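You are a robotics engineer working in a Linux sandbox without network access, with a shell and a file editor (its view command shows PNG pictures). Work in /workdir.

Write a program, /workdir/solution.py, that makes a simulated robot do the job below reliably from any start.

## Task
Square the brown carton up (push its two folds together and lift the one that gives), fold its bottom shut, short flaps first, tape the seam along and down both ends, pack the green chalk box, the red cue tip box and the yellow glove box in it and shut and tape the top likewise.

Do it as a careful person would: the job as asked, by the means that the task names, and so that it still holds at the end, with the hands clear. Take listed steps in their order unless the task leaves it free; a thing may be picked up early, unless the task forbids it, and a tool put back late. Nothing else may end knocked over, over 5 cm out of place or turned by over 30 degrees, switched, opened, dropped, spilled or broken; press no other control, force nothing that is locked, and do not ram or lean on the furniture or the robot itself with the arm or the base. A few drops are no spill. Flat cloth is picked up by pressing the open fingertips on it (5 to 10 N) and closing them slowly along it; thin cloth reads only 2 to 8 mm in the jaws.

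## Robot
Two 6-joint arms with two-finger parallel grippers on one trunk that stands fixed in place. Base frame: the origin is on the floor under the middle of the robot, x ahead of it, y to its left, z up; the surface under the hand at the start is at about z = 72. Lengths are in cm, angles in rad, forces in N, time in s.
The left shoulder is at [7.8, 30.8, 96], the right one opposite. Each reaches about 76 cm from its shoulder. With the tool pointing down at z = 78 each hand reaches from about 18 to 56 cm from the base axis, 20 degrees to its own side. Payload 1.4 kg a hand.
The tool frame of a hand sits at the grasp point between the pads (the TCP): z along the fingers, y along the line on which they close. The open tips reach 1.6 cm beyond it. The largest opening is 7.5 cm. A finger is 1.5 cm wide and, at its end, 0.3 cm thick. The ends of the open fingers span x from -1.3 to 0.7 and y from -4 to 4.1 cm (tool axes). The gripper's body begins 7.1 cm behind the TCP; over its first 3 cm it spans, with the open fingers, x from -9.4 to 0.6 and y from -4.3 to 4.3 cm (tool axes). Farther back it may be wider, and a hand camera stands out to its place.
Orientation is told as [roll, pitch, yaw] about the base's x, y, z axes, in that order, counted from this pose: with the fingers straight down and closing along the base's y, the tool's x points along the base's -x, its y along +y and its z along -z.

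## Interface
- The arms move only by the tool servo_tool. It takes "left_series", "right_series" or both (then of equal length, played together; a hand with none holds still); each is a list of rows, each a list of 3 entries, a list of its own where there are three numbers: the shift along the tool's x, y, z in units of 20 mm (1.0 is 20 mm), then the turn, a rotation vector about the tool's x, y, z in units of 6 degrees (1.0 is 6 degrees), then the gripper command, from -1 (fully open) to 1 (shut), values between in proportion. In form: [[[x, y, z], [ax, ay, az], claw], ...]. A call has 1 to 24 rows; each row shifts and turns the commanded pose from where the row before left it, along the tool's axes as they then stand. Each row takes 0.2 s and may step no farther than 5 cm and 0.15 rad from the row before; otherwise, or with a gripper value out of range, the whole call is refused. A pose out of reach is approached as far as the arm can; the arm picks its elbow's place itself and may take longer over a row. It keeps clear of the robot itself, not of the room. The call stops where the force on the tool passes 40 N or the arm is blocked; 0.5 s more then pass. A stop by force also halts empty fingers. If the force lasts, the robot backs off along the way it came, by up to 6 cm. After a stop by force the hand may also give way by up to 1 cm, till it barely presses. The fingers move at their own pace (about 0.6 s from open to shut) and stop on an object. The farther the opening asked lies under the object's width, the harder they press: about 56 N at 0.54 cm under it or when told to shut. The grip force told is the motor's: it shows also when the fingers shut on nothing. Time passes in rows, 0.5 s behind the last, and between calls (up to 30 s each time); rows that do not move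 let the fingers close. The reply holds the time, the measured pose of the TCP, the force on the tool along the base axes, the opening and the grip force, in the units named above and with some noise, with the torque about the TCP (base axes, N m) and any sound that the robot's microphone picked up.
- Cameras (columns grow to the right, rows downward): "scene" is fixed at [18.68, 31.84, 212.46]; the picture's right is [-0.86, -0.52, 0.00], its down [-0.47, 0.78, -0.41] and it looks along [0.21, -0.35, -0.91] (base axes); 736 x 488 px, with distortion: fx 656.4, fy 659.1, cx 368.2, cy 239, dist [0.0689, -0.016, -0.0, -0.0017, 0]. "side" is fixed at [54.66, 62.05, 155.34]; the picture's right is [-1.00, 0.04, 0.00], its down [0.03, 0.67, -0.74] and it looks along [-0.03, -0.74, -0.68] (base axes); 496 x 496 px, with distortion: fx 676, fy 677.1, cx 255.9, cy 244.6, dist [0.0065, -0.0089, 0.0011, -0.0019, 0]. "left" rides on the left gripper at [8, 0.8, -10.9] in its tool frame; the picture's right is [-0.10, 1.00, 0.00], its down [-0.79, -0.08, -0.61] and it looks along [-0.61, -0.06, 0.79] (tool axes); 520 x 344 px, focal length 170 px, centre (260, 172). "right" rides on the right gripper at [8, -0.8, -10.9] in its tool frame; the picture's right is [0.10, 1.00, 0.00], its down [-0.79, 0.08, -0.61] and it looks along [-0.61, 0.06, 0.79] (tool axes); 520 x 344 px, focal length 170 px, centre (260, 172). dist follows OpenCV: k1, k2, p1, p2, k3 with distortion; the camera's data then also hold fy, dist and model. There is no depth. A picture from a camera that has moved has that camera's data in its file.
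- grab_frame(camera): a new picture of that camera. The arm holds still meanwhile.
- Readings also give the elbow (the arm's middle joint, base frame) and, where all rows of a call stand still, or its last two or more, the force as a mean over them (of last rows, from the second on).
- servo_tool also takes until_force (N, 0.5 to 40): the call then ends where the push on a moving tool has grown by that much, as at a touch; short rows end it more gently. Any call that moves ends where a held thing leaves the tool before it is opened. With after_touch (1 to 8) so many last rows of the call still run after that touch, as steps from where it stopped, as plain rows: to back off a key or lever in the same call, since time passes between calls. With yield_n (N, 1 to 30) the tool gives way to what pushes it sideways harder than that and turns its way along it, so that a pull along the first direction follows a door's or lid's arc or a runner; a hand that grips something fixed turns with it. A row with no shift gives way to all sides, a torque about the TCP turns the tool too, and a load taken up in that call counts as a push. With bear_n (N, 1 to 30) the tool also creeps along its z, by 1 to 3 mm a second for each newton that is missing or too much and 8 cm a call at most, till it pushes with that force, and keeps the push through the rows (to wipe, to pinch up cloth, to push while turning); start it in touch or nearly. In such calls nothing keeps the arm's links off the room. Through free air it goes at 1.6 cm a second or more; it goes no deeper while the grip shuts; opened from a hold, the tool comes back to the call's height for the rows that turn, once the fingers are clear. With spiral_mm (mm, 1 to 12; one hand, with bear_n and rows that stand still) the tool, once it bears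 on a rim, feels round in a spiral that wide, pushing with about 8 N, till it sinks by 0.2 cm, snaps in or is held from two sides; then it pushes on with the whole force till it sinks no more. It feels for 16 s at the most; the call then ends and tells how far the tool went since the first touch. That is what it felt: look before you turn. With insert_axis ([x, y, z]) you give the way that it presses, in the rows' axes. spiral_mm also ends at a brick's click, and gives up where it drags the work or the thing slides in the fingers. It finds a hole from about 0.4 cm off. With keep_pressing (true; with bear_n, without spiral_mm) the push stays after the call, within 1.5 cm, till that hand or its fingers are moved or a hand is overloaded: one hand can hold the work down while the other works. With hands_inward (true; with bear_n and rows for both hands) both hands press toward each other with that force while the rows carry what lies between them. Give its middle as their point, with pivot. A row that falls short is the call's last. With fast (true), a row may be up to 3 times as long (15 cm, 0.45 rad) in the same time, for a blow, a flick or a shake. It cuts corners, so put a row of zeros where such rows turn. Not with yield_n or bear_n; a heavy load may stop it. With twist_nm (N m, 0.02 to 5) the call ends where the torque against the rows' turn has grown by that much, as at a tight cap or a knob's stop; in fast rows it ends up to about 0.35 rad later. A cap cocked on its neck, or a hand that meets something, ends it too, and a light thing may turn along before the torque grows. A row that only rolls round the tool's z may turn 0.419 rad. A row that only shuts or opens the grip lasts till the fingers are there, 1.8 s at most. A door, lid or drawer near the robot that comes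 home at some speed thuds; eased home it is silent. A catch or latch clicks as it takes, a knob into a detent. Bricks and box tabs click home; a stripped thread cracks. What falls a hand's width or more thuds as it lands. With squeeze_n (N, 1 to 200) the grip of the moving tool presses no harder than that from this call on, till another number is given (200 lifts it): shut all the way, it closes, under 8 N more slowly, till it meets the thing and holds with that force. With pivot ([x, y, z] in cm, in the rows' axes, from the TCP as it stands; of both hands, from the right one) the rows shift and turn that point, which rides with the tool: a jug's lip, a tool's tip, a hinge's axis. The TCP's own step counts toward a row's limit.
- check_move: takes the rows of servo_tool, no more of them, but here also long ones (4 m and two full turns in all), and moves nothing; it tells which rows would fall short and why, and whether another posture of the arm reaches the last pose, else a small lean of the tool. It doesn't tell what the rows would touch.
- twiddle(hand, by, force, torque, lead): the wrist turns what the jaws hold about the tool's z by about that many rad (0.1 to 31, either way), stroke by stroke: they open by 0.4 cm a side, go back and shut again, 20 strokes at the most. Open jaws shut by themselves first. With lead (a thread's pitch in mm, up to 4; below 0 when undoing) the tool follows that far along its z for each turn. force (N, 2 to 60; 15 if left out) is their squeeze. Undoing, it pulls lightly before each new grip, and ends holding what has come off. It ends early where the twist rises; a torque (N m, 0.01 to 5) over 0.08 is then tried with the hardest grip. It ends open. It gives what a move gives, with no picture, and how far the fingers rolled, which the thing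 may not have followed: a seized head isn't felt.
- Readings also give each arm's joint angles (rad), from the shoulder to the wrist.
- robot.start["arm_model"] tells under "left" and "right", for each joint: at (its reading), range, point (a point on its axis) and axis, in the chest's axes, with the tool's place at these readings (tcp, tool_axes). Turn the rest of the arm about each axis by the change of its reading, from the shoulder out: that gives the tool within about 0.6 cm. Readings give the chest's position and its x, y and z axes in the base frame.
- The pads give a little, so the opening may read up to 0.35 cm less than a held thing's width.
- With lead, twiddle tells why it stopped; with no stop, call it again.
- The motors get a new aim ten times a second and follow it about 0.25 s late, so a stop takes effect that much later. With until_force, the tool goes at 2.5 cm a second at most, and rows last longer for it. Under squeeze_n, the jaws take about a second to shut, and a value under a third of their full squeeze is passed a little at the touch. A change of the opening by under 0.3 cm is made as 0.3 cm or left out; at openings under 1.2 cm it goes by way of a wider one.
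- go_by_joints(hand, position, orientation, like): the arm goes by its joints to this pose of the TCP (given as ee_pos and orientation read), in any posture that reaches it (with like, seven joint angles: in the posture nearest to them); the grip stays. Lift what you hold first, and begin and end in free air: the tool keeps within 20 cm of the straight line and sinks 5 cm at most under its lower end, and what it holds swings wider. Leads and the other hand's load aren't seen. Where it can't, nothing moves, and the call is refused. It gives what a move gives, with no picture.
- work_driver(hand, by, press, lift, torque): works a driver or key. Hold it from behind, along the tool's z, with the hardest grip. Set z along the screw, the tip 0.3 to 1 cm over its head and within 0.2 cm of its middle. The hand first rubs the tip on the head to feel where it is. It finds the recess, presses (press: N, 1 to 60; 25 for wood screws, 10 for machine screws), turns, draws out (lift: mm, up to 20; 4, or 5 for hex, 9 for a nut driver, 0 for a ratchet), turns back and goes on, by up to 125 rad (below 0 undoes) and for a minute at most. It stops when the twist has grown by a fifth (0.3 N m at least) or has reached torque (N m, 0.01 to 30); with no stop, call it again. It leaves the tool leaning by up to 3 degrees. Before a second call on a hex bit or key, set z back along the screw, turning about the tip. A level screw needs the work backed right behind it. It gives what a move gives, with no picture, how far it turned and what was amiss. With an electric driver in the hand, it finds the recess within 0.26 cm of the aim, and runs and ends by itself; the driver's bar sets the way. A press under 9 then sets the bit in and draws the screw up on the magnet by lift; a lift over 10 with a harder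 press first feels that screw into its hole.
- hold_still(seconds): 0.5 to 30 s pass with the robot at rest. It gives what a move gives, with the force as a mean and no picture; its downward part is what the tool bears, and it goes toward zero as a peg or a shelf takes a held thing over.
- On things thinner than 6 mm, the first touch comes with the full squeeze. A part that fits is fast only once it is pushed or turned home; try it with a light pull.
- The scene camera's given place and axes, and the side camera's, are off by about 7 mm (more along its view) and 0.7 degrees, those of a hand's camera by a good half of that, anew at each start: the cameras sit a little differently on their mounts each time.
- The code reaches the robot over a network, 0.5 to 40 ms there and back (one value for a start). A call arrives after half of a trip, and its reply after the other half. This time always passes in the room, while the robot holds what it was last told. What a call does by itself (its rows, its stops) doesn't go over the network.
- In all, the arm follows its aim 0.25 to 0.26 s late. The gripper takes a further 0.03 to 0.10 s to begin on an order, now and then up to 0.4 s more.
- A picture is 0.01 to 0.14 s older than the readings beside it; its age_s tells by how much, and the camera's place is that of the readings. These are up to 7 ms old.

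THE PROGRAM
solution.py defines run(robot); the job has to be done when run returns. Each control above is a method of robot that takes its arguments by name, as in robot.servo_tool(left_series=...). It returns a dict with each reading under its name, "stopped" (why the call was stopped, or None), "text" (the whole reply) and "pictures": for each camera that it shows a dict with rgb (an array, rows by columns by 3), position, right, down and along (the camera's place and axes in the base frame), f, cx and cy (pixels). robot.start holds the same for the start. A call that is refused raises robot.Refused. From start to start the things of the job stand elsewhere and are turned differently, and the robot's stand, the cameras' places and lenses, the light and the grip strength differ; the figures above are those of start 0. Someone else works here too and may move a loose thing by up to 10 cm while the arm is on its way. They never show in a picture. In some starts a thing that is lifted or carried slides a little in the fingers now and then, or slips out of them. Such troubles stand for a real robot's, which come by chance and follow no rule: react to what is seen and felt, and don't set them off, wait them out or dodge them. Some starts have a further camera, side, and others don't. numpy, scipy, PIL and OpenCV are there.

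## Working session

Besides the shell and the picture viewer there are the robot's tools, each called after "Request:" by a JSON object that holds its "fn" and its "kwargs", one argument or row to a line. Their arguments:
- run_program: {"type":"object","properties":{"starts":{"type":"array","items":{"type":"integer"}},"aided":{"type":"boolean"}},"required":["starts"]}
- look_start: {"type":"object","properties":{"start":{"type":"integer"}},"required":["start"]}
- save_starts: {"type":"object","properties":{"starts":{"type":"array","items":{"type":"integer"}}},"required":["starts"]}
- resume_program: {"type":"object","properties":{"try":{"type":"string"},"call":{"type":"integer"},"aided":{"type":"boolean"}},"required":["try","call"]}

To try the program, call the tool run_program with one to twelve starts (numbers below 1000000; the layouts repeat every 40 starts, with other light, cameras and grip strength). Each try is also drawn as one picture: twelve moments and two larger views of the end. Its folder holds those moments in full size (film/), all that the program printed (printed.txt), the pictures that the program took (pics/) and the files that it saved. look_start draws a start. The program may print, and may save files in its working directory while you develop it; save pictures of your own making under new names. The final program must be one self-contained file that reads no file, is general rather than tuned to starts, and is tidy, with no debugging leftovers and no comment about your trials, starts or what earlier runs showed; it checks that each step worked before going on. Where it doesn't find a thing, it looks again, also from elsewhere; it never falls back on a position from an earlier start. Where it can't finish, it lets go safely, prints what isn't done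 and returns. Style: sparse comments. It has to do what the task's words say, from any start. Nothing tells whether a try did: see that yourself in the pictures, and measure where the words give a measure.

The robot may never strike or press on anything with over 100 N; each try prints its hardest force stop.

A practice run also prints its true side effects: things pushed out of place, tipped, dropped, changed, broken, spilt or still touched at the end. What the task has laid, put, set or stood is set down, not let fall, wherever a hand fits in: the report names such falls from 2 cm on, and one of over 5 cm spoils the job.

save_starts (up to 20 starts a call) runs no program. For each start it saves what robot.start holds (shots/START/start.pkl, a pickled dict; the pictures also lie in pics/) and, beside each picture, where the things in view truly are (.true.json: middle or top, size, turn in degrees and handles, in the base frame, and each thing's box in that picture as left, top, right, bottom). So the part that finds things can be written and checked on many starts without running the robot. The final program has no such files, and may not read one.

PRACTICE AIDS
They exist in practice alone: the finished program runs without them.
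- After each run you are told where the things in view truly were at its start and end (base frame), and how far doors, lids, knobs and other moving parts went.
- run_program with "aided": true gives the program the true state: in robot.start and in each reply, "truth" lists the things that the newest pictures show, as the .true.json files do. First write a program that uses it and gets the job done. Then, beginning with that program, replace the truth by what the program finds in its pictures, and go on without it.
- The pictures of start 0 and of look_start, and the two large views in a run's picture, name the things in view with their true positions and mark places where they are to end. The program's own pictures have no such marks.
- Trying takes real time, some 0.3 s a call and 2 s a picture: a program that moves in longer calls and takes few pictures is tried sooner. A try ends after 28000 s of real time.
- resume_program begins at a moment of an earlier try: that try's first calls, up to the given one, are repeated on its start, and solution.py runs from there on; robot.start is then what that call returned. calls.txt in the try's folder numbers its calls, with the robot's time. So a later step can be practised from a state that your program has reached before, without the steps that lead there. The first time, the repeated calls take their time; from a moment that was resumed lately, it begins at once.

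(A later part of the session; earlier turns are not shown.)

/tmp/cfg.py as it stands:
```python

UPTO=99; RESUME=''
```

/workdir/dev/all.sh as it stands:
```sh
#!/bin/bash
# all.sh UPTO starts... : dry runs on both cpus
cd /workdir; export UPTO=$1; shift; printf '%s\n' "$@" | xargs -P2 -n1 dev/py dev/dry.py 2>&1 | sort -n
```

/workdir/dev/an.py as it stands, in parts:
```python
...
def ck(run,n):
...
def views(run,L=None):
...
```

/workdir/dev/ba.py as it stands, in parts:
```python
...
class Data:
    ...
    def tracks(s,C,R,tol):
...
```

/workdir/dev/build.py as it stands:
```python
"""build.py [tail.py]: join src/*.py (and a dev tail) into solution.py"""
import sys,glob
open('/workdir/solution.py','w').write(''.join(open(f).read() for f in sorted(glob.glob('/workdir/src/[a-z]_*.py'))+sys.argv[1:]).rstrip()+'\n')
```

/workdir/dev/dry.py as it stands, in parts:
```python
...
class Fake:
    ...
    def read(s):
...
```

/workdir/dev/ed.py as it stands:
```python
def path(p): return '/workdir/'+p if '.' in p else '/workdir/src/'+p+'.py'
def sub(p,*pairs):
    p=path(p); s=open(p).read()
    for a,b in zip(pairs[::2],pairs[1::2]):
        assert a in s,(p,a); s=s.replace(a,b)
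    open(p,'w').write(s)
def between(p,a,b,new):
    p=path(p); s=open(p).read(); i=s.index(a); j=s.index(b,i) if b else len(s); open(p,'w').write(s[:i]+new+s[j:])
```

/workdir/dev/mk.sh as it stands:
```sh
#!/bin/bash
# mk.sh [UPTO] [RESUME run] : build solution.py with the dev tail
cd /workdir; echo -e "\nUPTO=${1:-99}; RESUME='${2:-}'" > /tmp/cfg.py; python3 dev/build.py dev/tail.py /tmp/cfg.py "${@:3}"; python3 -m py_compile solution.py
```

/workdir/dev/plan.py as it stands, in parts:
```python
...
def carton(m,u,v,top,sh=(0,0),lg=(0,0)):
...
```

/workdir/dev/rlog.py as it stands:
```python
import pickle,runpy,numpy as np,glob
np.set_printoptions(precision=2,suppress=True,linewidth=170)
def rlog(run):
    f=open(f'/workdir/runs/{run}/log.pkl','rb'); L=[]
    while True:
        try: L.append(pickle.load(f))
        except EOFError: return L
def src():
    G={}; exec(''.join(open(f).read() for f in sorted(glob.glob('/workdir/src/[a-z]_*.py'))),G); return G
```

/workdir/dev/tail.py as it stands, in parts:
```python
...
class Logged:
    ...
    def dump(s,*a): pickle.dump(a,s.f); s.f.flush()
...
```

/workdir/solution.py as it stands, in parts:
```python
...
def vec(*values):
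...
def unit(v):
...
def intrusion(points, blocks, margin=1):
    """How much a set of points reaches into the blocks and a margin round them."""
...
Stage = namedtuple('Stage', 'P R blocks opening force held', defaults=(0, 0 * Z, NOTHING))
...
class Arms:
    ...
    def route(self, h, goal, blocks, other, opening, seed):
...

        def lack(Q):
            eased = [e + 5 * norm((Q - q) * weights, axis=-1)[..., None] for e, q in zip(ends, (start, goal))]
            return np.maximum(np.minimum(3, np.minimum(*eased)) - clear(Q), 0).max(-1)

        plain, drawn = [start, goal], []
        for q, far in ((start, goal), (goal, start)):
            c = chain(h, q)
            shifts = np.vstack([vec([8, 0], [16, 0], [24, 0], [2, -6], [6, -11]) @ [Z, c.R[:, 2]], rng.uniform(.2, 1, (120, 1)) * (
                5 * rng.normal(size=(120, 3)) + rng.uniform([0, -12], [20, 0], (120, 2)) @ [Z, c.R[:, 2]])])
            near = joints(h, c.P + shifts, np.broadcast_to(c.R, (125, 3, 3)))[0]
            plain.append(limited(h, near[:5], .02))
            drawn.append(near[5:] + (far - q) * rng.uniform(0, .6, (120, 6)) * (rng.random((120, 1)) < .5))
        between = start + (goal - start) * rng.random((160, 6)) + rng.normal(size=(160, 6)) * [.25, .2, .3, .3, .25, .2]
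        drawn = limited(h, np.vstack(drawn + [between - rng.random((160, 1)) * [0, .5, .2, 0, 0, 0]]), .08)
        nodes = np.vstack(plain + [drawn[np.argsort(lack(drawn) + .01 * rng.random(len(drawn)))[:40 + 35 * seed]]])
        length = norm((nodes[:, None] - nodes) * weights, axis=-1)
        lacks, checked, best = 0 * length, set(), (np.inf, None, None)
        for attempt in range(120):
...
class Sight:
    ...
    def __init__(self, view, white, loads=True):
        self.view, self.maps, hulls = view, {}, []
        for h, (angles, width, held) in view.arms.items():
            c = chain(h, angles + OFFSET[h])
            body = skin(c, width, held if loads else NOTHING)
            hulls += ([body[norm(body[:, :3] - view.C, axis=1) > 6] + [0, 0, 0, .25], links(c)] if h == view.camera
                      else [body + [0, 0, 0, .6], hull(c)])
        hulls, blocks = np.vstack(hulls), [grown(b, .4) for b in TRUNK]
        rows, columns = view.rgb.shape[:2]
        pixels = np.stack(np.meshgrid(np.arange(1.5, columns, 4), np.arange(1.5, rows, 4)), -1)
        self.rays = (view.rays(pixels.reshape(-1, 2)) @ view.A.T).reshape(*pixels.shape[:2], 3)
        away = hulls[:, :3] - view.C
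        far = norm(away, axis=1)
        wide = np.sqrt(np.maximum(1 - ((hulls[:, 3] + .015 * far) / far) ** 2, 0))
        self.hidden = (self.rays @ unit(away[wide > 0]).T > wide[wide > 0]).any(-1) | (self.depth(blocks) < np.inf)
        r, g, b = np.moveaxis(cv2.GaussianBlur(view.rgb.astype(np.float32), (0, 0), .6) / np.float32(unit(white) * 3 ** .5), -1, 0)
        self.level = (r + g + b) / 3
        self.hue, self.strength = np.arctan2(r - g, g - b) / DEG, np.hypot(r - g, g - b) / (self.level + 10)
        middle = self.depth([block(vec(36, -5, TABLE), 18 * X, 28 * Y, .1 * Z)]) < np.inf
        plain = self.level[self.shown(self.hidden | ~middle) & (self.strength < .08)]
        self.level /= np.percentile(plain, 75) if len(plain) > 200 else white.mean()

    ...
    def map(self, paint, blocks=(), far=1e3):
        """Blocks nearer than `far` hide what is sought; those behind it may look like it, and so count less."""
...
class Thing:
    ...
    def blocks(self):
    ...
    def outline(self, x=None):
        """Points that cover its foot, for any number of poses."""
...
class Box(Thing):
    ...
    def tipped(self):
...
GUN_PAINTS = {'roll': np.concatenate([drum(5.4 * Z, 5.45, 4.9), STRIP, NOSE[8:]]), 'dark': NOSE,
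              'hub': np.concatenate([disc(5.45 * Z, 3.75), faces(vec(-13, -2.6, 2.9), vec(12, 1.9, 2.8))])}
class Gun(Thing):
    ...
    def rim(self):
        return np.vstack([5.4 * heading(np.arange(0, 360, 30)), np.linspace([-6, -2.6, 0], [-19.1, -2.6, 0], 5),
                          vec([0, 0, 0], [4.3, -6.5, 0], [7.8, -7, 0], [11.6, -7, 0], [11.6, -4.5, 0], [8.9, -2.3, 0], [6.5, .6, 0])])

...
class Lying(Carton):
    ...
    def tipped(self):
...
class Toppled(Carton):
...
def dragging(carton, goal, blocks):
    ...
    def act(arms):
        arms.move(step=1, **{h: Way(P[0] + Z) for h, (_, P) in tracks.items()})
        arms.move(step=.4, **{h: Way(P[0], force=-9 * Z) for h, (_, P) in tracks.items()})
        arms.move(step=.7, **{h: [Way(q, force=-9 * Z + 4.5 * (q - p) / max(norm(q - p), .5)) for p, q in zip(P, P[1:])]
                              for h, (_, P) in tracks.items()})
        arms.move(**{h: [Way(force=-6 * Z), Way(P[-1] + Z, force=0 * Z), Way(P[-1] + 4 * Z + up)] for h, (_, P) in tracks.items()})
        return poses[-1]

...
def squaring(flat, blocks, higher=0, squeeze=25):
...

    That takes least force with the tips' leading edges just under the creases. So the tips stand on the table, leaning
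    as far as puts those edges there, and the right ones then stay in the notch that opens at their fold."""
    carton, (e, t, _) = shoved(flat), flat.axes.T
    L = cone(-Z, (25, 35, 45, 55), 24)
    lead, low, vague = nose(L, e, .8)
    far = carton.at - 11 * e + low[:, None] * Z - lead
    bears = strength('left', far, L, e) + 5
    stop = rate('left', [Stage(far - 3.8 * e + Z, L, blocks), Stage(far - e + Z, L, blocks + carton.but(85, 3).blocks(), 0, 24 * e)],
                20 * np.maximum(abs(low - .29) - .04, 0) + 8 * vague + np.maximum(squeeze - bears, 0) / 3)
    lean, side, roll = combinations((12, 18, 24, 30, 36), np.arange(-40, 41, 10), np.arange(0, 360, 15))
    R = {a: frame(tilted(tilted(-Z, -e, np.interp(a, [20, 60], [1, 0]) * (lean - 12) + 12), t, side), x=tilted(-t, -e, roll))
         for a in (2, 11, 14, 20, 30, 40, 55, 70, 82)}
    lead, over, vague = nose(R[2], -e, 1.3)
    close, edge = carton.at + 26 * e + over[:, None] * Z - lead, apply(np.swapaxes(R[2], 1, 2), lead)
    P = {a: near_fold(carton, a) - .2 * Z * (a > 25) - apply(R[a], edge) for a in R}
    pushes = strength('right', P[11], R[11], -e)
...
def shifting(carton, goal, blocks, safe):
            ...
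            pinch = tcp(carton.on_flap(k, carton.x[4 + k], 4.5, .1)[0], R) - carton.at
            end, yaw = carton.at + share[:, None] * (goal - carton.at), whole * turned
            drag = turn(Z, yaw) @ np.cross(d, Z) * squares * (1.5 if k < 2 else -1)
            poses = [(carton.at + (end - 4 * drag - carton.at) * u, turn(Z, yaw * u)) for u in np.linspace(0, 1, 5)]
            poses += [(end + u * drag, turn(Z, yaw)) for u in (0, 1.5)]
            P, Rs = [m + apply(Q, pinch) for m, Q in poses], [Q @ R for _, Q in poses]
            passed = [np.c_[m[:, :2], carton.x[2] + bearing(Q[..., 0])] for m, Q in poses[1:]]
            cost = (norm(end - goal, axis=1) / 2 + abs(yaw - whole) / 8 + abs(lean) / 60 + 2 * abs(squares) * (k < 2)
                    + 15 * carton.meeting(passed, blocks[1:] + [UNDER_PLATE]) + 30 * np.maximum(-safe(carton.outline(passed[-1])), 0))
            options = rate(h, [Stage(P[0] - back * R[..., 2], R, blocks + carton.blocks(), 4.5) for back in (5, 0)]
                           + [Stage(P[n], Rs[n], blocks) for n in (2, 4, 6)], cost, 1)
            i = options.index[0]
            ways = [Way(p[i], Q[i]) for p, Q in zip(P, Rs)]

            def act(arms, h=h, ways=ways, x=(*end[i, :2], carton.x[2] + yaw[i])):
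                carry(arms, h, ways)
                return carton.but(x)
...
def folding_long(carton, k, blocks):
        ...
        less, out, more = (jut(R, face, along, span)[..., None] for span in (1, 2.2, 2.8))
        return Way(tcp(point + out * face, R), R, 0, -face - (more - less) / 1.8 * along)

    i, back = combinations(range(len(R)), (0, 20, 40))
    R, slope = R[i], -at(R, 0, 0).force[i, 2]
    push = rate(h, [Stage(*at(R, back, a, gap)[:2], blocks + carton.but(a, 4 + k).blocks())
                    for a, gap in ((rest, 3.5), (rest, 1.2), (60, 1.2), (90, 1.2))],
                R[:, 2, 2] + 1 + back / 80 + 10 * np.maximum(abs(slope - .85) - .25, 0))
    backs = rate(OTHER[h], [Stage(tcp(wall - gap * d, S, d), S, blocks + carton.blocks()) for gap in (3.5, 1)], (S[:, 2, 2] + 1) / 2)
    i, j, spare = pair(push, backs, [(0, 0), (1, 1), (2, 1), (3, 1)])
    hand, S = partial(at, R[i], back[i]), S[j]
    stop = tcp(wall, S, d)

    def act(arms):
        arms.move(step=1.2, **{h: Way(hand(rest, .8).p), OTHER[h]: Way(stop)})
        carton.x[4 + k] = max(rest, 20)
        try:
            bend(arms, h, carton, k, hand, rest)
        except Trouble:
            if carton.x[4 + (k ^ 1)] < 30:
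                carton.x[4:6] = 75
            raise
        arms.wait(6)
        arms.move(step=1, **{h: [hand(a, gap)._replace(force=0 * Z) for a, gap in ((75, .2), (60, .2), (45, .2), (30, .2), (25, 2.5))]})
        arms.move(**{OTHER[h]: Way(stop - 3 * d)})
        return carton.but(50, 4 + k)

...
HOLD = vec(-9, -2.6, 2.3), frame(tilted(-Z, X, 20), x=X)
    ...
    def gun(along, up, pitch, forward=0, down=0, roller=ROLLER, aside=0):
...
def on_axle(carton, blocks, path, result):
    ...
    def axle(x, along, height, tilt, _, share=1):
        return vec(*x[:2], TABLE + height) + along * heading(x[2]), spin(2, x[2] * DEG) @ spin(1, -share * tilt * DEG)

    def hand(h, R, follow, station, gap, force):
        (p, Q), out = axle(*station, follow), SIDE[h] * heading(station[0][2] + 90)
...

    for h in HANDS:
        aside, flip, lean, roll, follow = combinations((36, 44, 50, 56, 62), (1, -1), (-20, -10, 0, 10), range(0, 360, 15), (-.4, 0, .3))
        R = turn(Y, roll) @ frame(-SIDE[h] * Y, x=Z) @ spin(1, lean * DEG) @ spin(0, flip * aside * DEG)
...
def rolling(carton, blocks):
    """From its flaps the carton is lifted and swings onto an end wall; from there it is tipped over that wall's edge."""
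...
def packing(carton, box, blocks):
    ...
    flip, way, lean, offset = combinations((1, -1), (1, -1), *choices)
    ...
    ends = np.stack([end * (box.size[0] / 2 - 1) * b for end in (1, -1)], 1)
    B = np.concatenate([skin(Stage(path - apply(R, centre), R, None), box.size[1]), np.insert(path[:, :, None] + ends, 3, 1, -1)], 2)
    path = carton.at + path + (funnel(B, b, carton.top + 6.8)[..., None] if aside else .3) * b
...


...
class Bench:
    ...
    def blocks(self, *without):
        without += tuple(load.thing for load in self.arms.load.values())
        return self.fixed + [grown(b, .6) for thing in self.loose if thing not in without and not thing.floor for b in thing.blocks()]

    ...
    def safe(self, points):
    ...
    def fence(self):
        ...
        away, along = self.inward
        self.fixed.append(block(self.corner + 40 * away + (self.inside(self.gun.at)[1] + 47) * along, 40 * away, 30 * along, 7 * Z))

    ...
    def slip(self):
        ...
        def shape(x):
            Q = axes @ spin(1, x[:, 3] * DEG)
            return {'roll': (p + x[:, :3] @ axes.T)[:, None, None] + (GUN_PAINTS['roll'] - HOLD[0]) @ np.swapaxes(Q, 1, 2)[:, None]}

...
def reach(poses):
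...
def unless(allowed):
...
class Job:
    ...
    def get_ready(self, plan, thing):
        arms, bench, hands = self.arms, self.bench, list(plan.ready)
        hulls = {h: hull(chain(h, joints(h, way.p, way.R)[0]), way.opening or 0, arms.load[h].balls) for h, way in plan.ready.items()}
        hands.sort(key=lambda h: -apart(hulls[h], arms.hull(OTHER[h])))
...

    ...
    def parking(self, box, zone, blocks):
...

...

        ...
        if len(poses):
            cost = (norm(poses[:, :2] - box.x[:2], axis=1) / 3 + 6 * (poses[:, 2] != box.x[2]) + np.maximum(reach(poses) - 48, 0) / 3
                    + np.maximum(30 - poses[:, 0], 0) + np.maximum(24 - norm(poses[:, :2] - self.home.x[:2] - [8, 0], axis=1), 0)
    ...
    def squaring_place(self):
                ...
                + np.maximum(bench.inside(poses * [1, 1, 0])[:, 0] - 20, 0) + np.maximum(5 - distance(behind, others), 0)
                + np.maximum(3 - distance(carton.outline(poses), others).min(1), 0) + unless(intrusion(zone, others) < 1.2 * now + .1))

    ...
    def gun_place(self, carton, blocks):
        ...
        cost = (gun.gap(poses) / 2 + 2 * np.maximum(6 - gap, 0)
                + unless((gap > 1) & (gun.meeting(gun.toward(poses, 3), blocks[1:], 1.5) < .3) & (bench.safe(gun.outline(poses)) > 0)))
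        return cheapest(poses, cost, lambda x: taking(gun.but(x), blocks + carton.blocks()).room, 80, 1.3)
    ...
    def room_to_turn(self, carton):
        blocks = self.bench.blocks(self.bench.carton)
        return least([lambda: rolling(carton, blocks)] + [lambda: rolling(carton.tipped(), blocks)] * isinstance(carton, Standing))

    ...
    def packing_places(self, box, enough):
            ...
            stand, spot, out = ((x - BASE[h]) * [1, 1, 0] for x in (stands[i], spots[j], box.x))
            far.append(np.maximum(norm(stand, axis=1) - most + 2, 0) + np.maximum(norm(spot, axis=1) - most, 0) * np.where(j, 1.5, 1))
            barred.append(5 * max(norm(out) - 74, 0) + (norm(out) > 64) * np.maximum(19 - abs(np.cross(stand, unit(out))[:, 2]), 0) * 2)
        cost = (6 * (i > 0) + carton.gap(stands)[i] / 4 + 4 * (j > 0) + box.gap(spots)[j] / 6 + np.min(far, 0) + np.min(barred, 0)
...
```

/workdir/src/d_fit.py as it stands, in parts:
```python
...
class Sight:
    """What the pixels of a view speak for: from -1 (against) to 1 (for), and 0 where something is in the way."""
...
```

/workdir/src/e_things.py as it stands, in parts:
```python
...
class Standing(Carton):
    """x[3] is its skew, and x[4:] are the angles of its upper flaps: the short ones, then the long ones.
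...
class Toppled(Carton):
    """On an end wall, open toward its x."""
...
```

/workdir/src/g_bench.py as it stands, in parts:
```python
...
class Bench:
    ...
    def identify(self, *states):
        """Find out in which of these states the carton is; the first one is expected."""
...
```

```bash
cd /workdir && python3 dev/build.py && cp solution.py /tmp/before.py && cat > /tmp/e.py <<'EOF'
from ed import *
def br(f,marker,indent):
    """break a line before the marker"""
    s=open(path(f)).read(); assert s.count(' '+marker)==1,(f,marker,s.count(' '+marker))
    i=s.index(' '+marker); a=s.rfind('\n',0,i)+1; line=s[a:i]
    st=[]
    for k,c in enumerate(line):
        if c in '([{': st.append(k)
        elif c in ')]}' and st: st.pop()
    col=st[-1]+1 if st else len(line)-len(line.lstrip())
    open(path(f),'w').write(s[:i]+'\n'+' '*(indent or col)+s[i+1:])
sub('b_arm',"""            shifts = np.vstack([vec([8, 0], [16, 0], [24, 0], [2, -6], [6, -11]) @ [Z, c.R[:, 2]], rng.uniform(.2, 1, (120, 1)) * (
                5 * rng.normal(size=(120, 3)) + rng.uniform([0, -12], [20, 0], (120, 2)) @ [Z, c.R[:, 2]])])""",
"""            shifts = np.vstack([vec([8, 0], [16, 0], [24, 0], [2, -6], [6, -11]) @ [Z, c.R[:, 2]],
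                                rng.uniform(.2, 1, (120, 1))
                                * (5 * rng.normal(size=(120, 3)) + rng.uniform([0, -12], [20, 0], (120, 2)) @ [Z, c.R[:, 2]])])""")
for f,m,*n in [('d_fit','/ np.float32(unit(white)'),('e_things','[8.9, -2.3, 0], [6.5'),('f_steps','for h, (_, P) in tracks.items()})\n        return poses'),
 ('f_steps','Stage(far - e + Z, L'),('f_steps','+ 30 * np.maximum(-safe(carton.outline(passed'),('f_steps','(S[:, 2, 2] + 1) / 2)'),('f_steps','for a, gap in ((75, .2)'),
 ('f_steps','range(0, 360, 15), (-.4, 0, .3))'),('f_steps','np.insert(path[:, :, None] + ends'),('g_bench','for b in thing.blocks()]'),('g_bench','40 * away, 30 * along, 7 * Z'),
 ('g_bench','+ (GUN_PAINTS[\'roll\'] - HOLD[0])'),('h_job','for h, way in plan.ready.items()}'),('h_job','+ np.maximum(reach(poses) - 48, 0) / 3'),('h_job','+ unless(intrusion(zone, others) < 1.2'),
 ('h_job','& (bench.safe(gun.outline(poses)) > 0)'),('h_job','+ [lambda: rolling(carton.tipped(), blocks)] * isinstance'),('h_job','+ np.maximum(norm(spot, axis=1) - most, 0)'),('h_job','+ (norm(out) > 64)')]:
    br(f,m,0)
EOF
dev/py /tmp/e.py; python3 dev/build.py; python3 - <<'EOF'
import ast
a,b=[ast.dump(ast.parse(open(f).read())) for f in ('/tmp/before.py','/workdir/solution.py')]; print('same ast',a==b, max(map(len,open('/workdir/solution.py').read().split('\n'))))
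EOF
cp -r src /tmp/src_c29b; V=1 dev/all.sh 7 5 | cut -c1-300
```

```text
same ast True 130
5 ok t671 pics129 cpu48 ckiy:0.5 dragg:3.0 squar:0.8 overf:1.6 stand:1.2 short:2.2 long:2.6 long:2.7 nudgi:1.3 nudgi:2.2 takin:3.0 tapin:1.9 pickig:1.7 slidiy:0.7 on_ax:3.0 on_ax:1.9 shift:2.9 slidig:3.0 packig:0.9 lower:1.5 
```

```bash
cd /workdir && cat > /tmp/a.py <<'EOF'
from an import *
run='131_start325'; L=rlog(run); V=views(run,L)
for n,mk in ((420,0),(462,1),(494,2),(526,2)):
    b=ck(run,n-1)['job'].bench; g=[e[2] for e in L if e[1]=='glance' and e[0]==n][-1]; x=g['d']['x']
    S=[Sight(V[k],g['white'][V[k].camera]) for k in sorted(k for k in V if k<=n)[-3:]]
    def behold(S=S,b=b): b.sights=S; return S
    b.behold=behold; b.watch=lambda *a,**k:None
    shut=Standing([*x[:3],0,92,92,90,90])
    for states in ([Toppled(x[:3]),shut],[Standing([*x[:3],0,0,0,0,0],True),Toppled(x[:3])]):
        b.identify(*states); print(n,type(b.carton).__name__,b.carton.upright,b.carton.x)
EOF
dev/py /tmp/a.py
```

```text
420 Standing False [ 42.43  -3.4  142.29  -0.93  92.    92.    90.    90.  ]
420 Standing False [ 42.49  -3.32 141.72  -1.14  92.    92.    90.    90.  ]
462 Toppled False [ 34.77   2.19 142.02]
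462 Toppled False [ 34.77   2.19 142.02]
494 Standing True [ 30.48   4.37 145.83   3.4    0.     0.     0.     0.  ]
494 Standing True [ 30.66   4.41 145.42   2.99   0.     0.     0.     0.  ]
526 Standing True [ 29.08   6.06 149.02   5.09   0.     0.     0.     0.  ]
526 Standing True [ 29.26   5.89 149.86   3.28   0.     0.     0.     0.  ]
```

```bash
cd /workdir && dev/mk.sh 99
```

```text
(no output)
```

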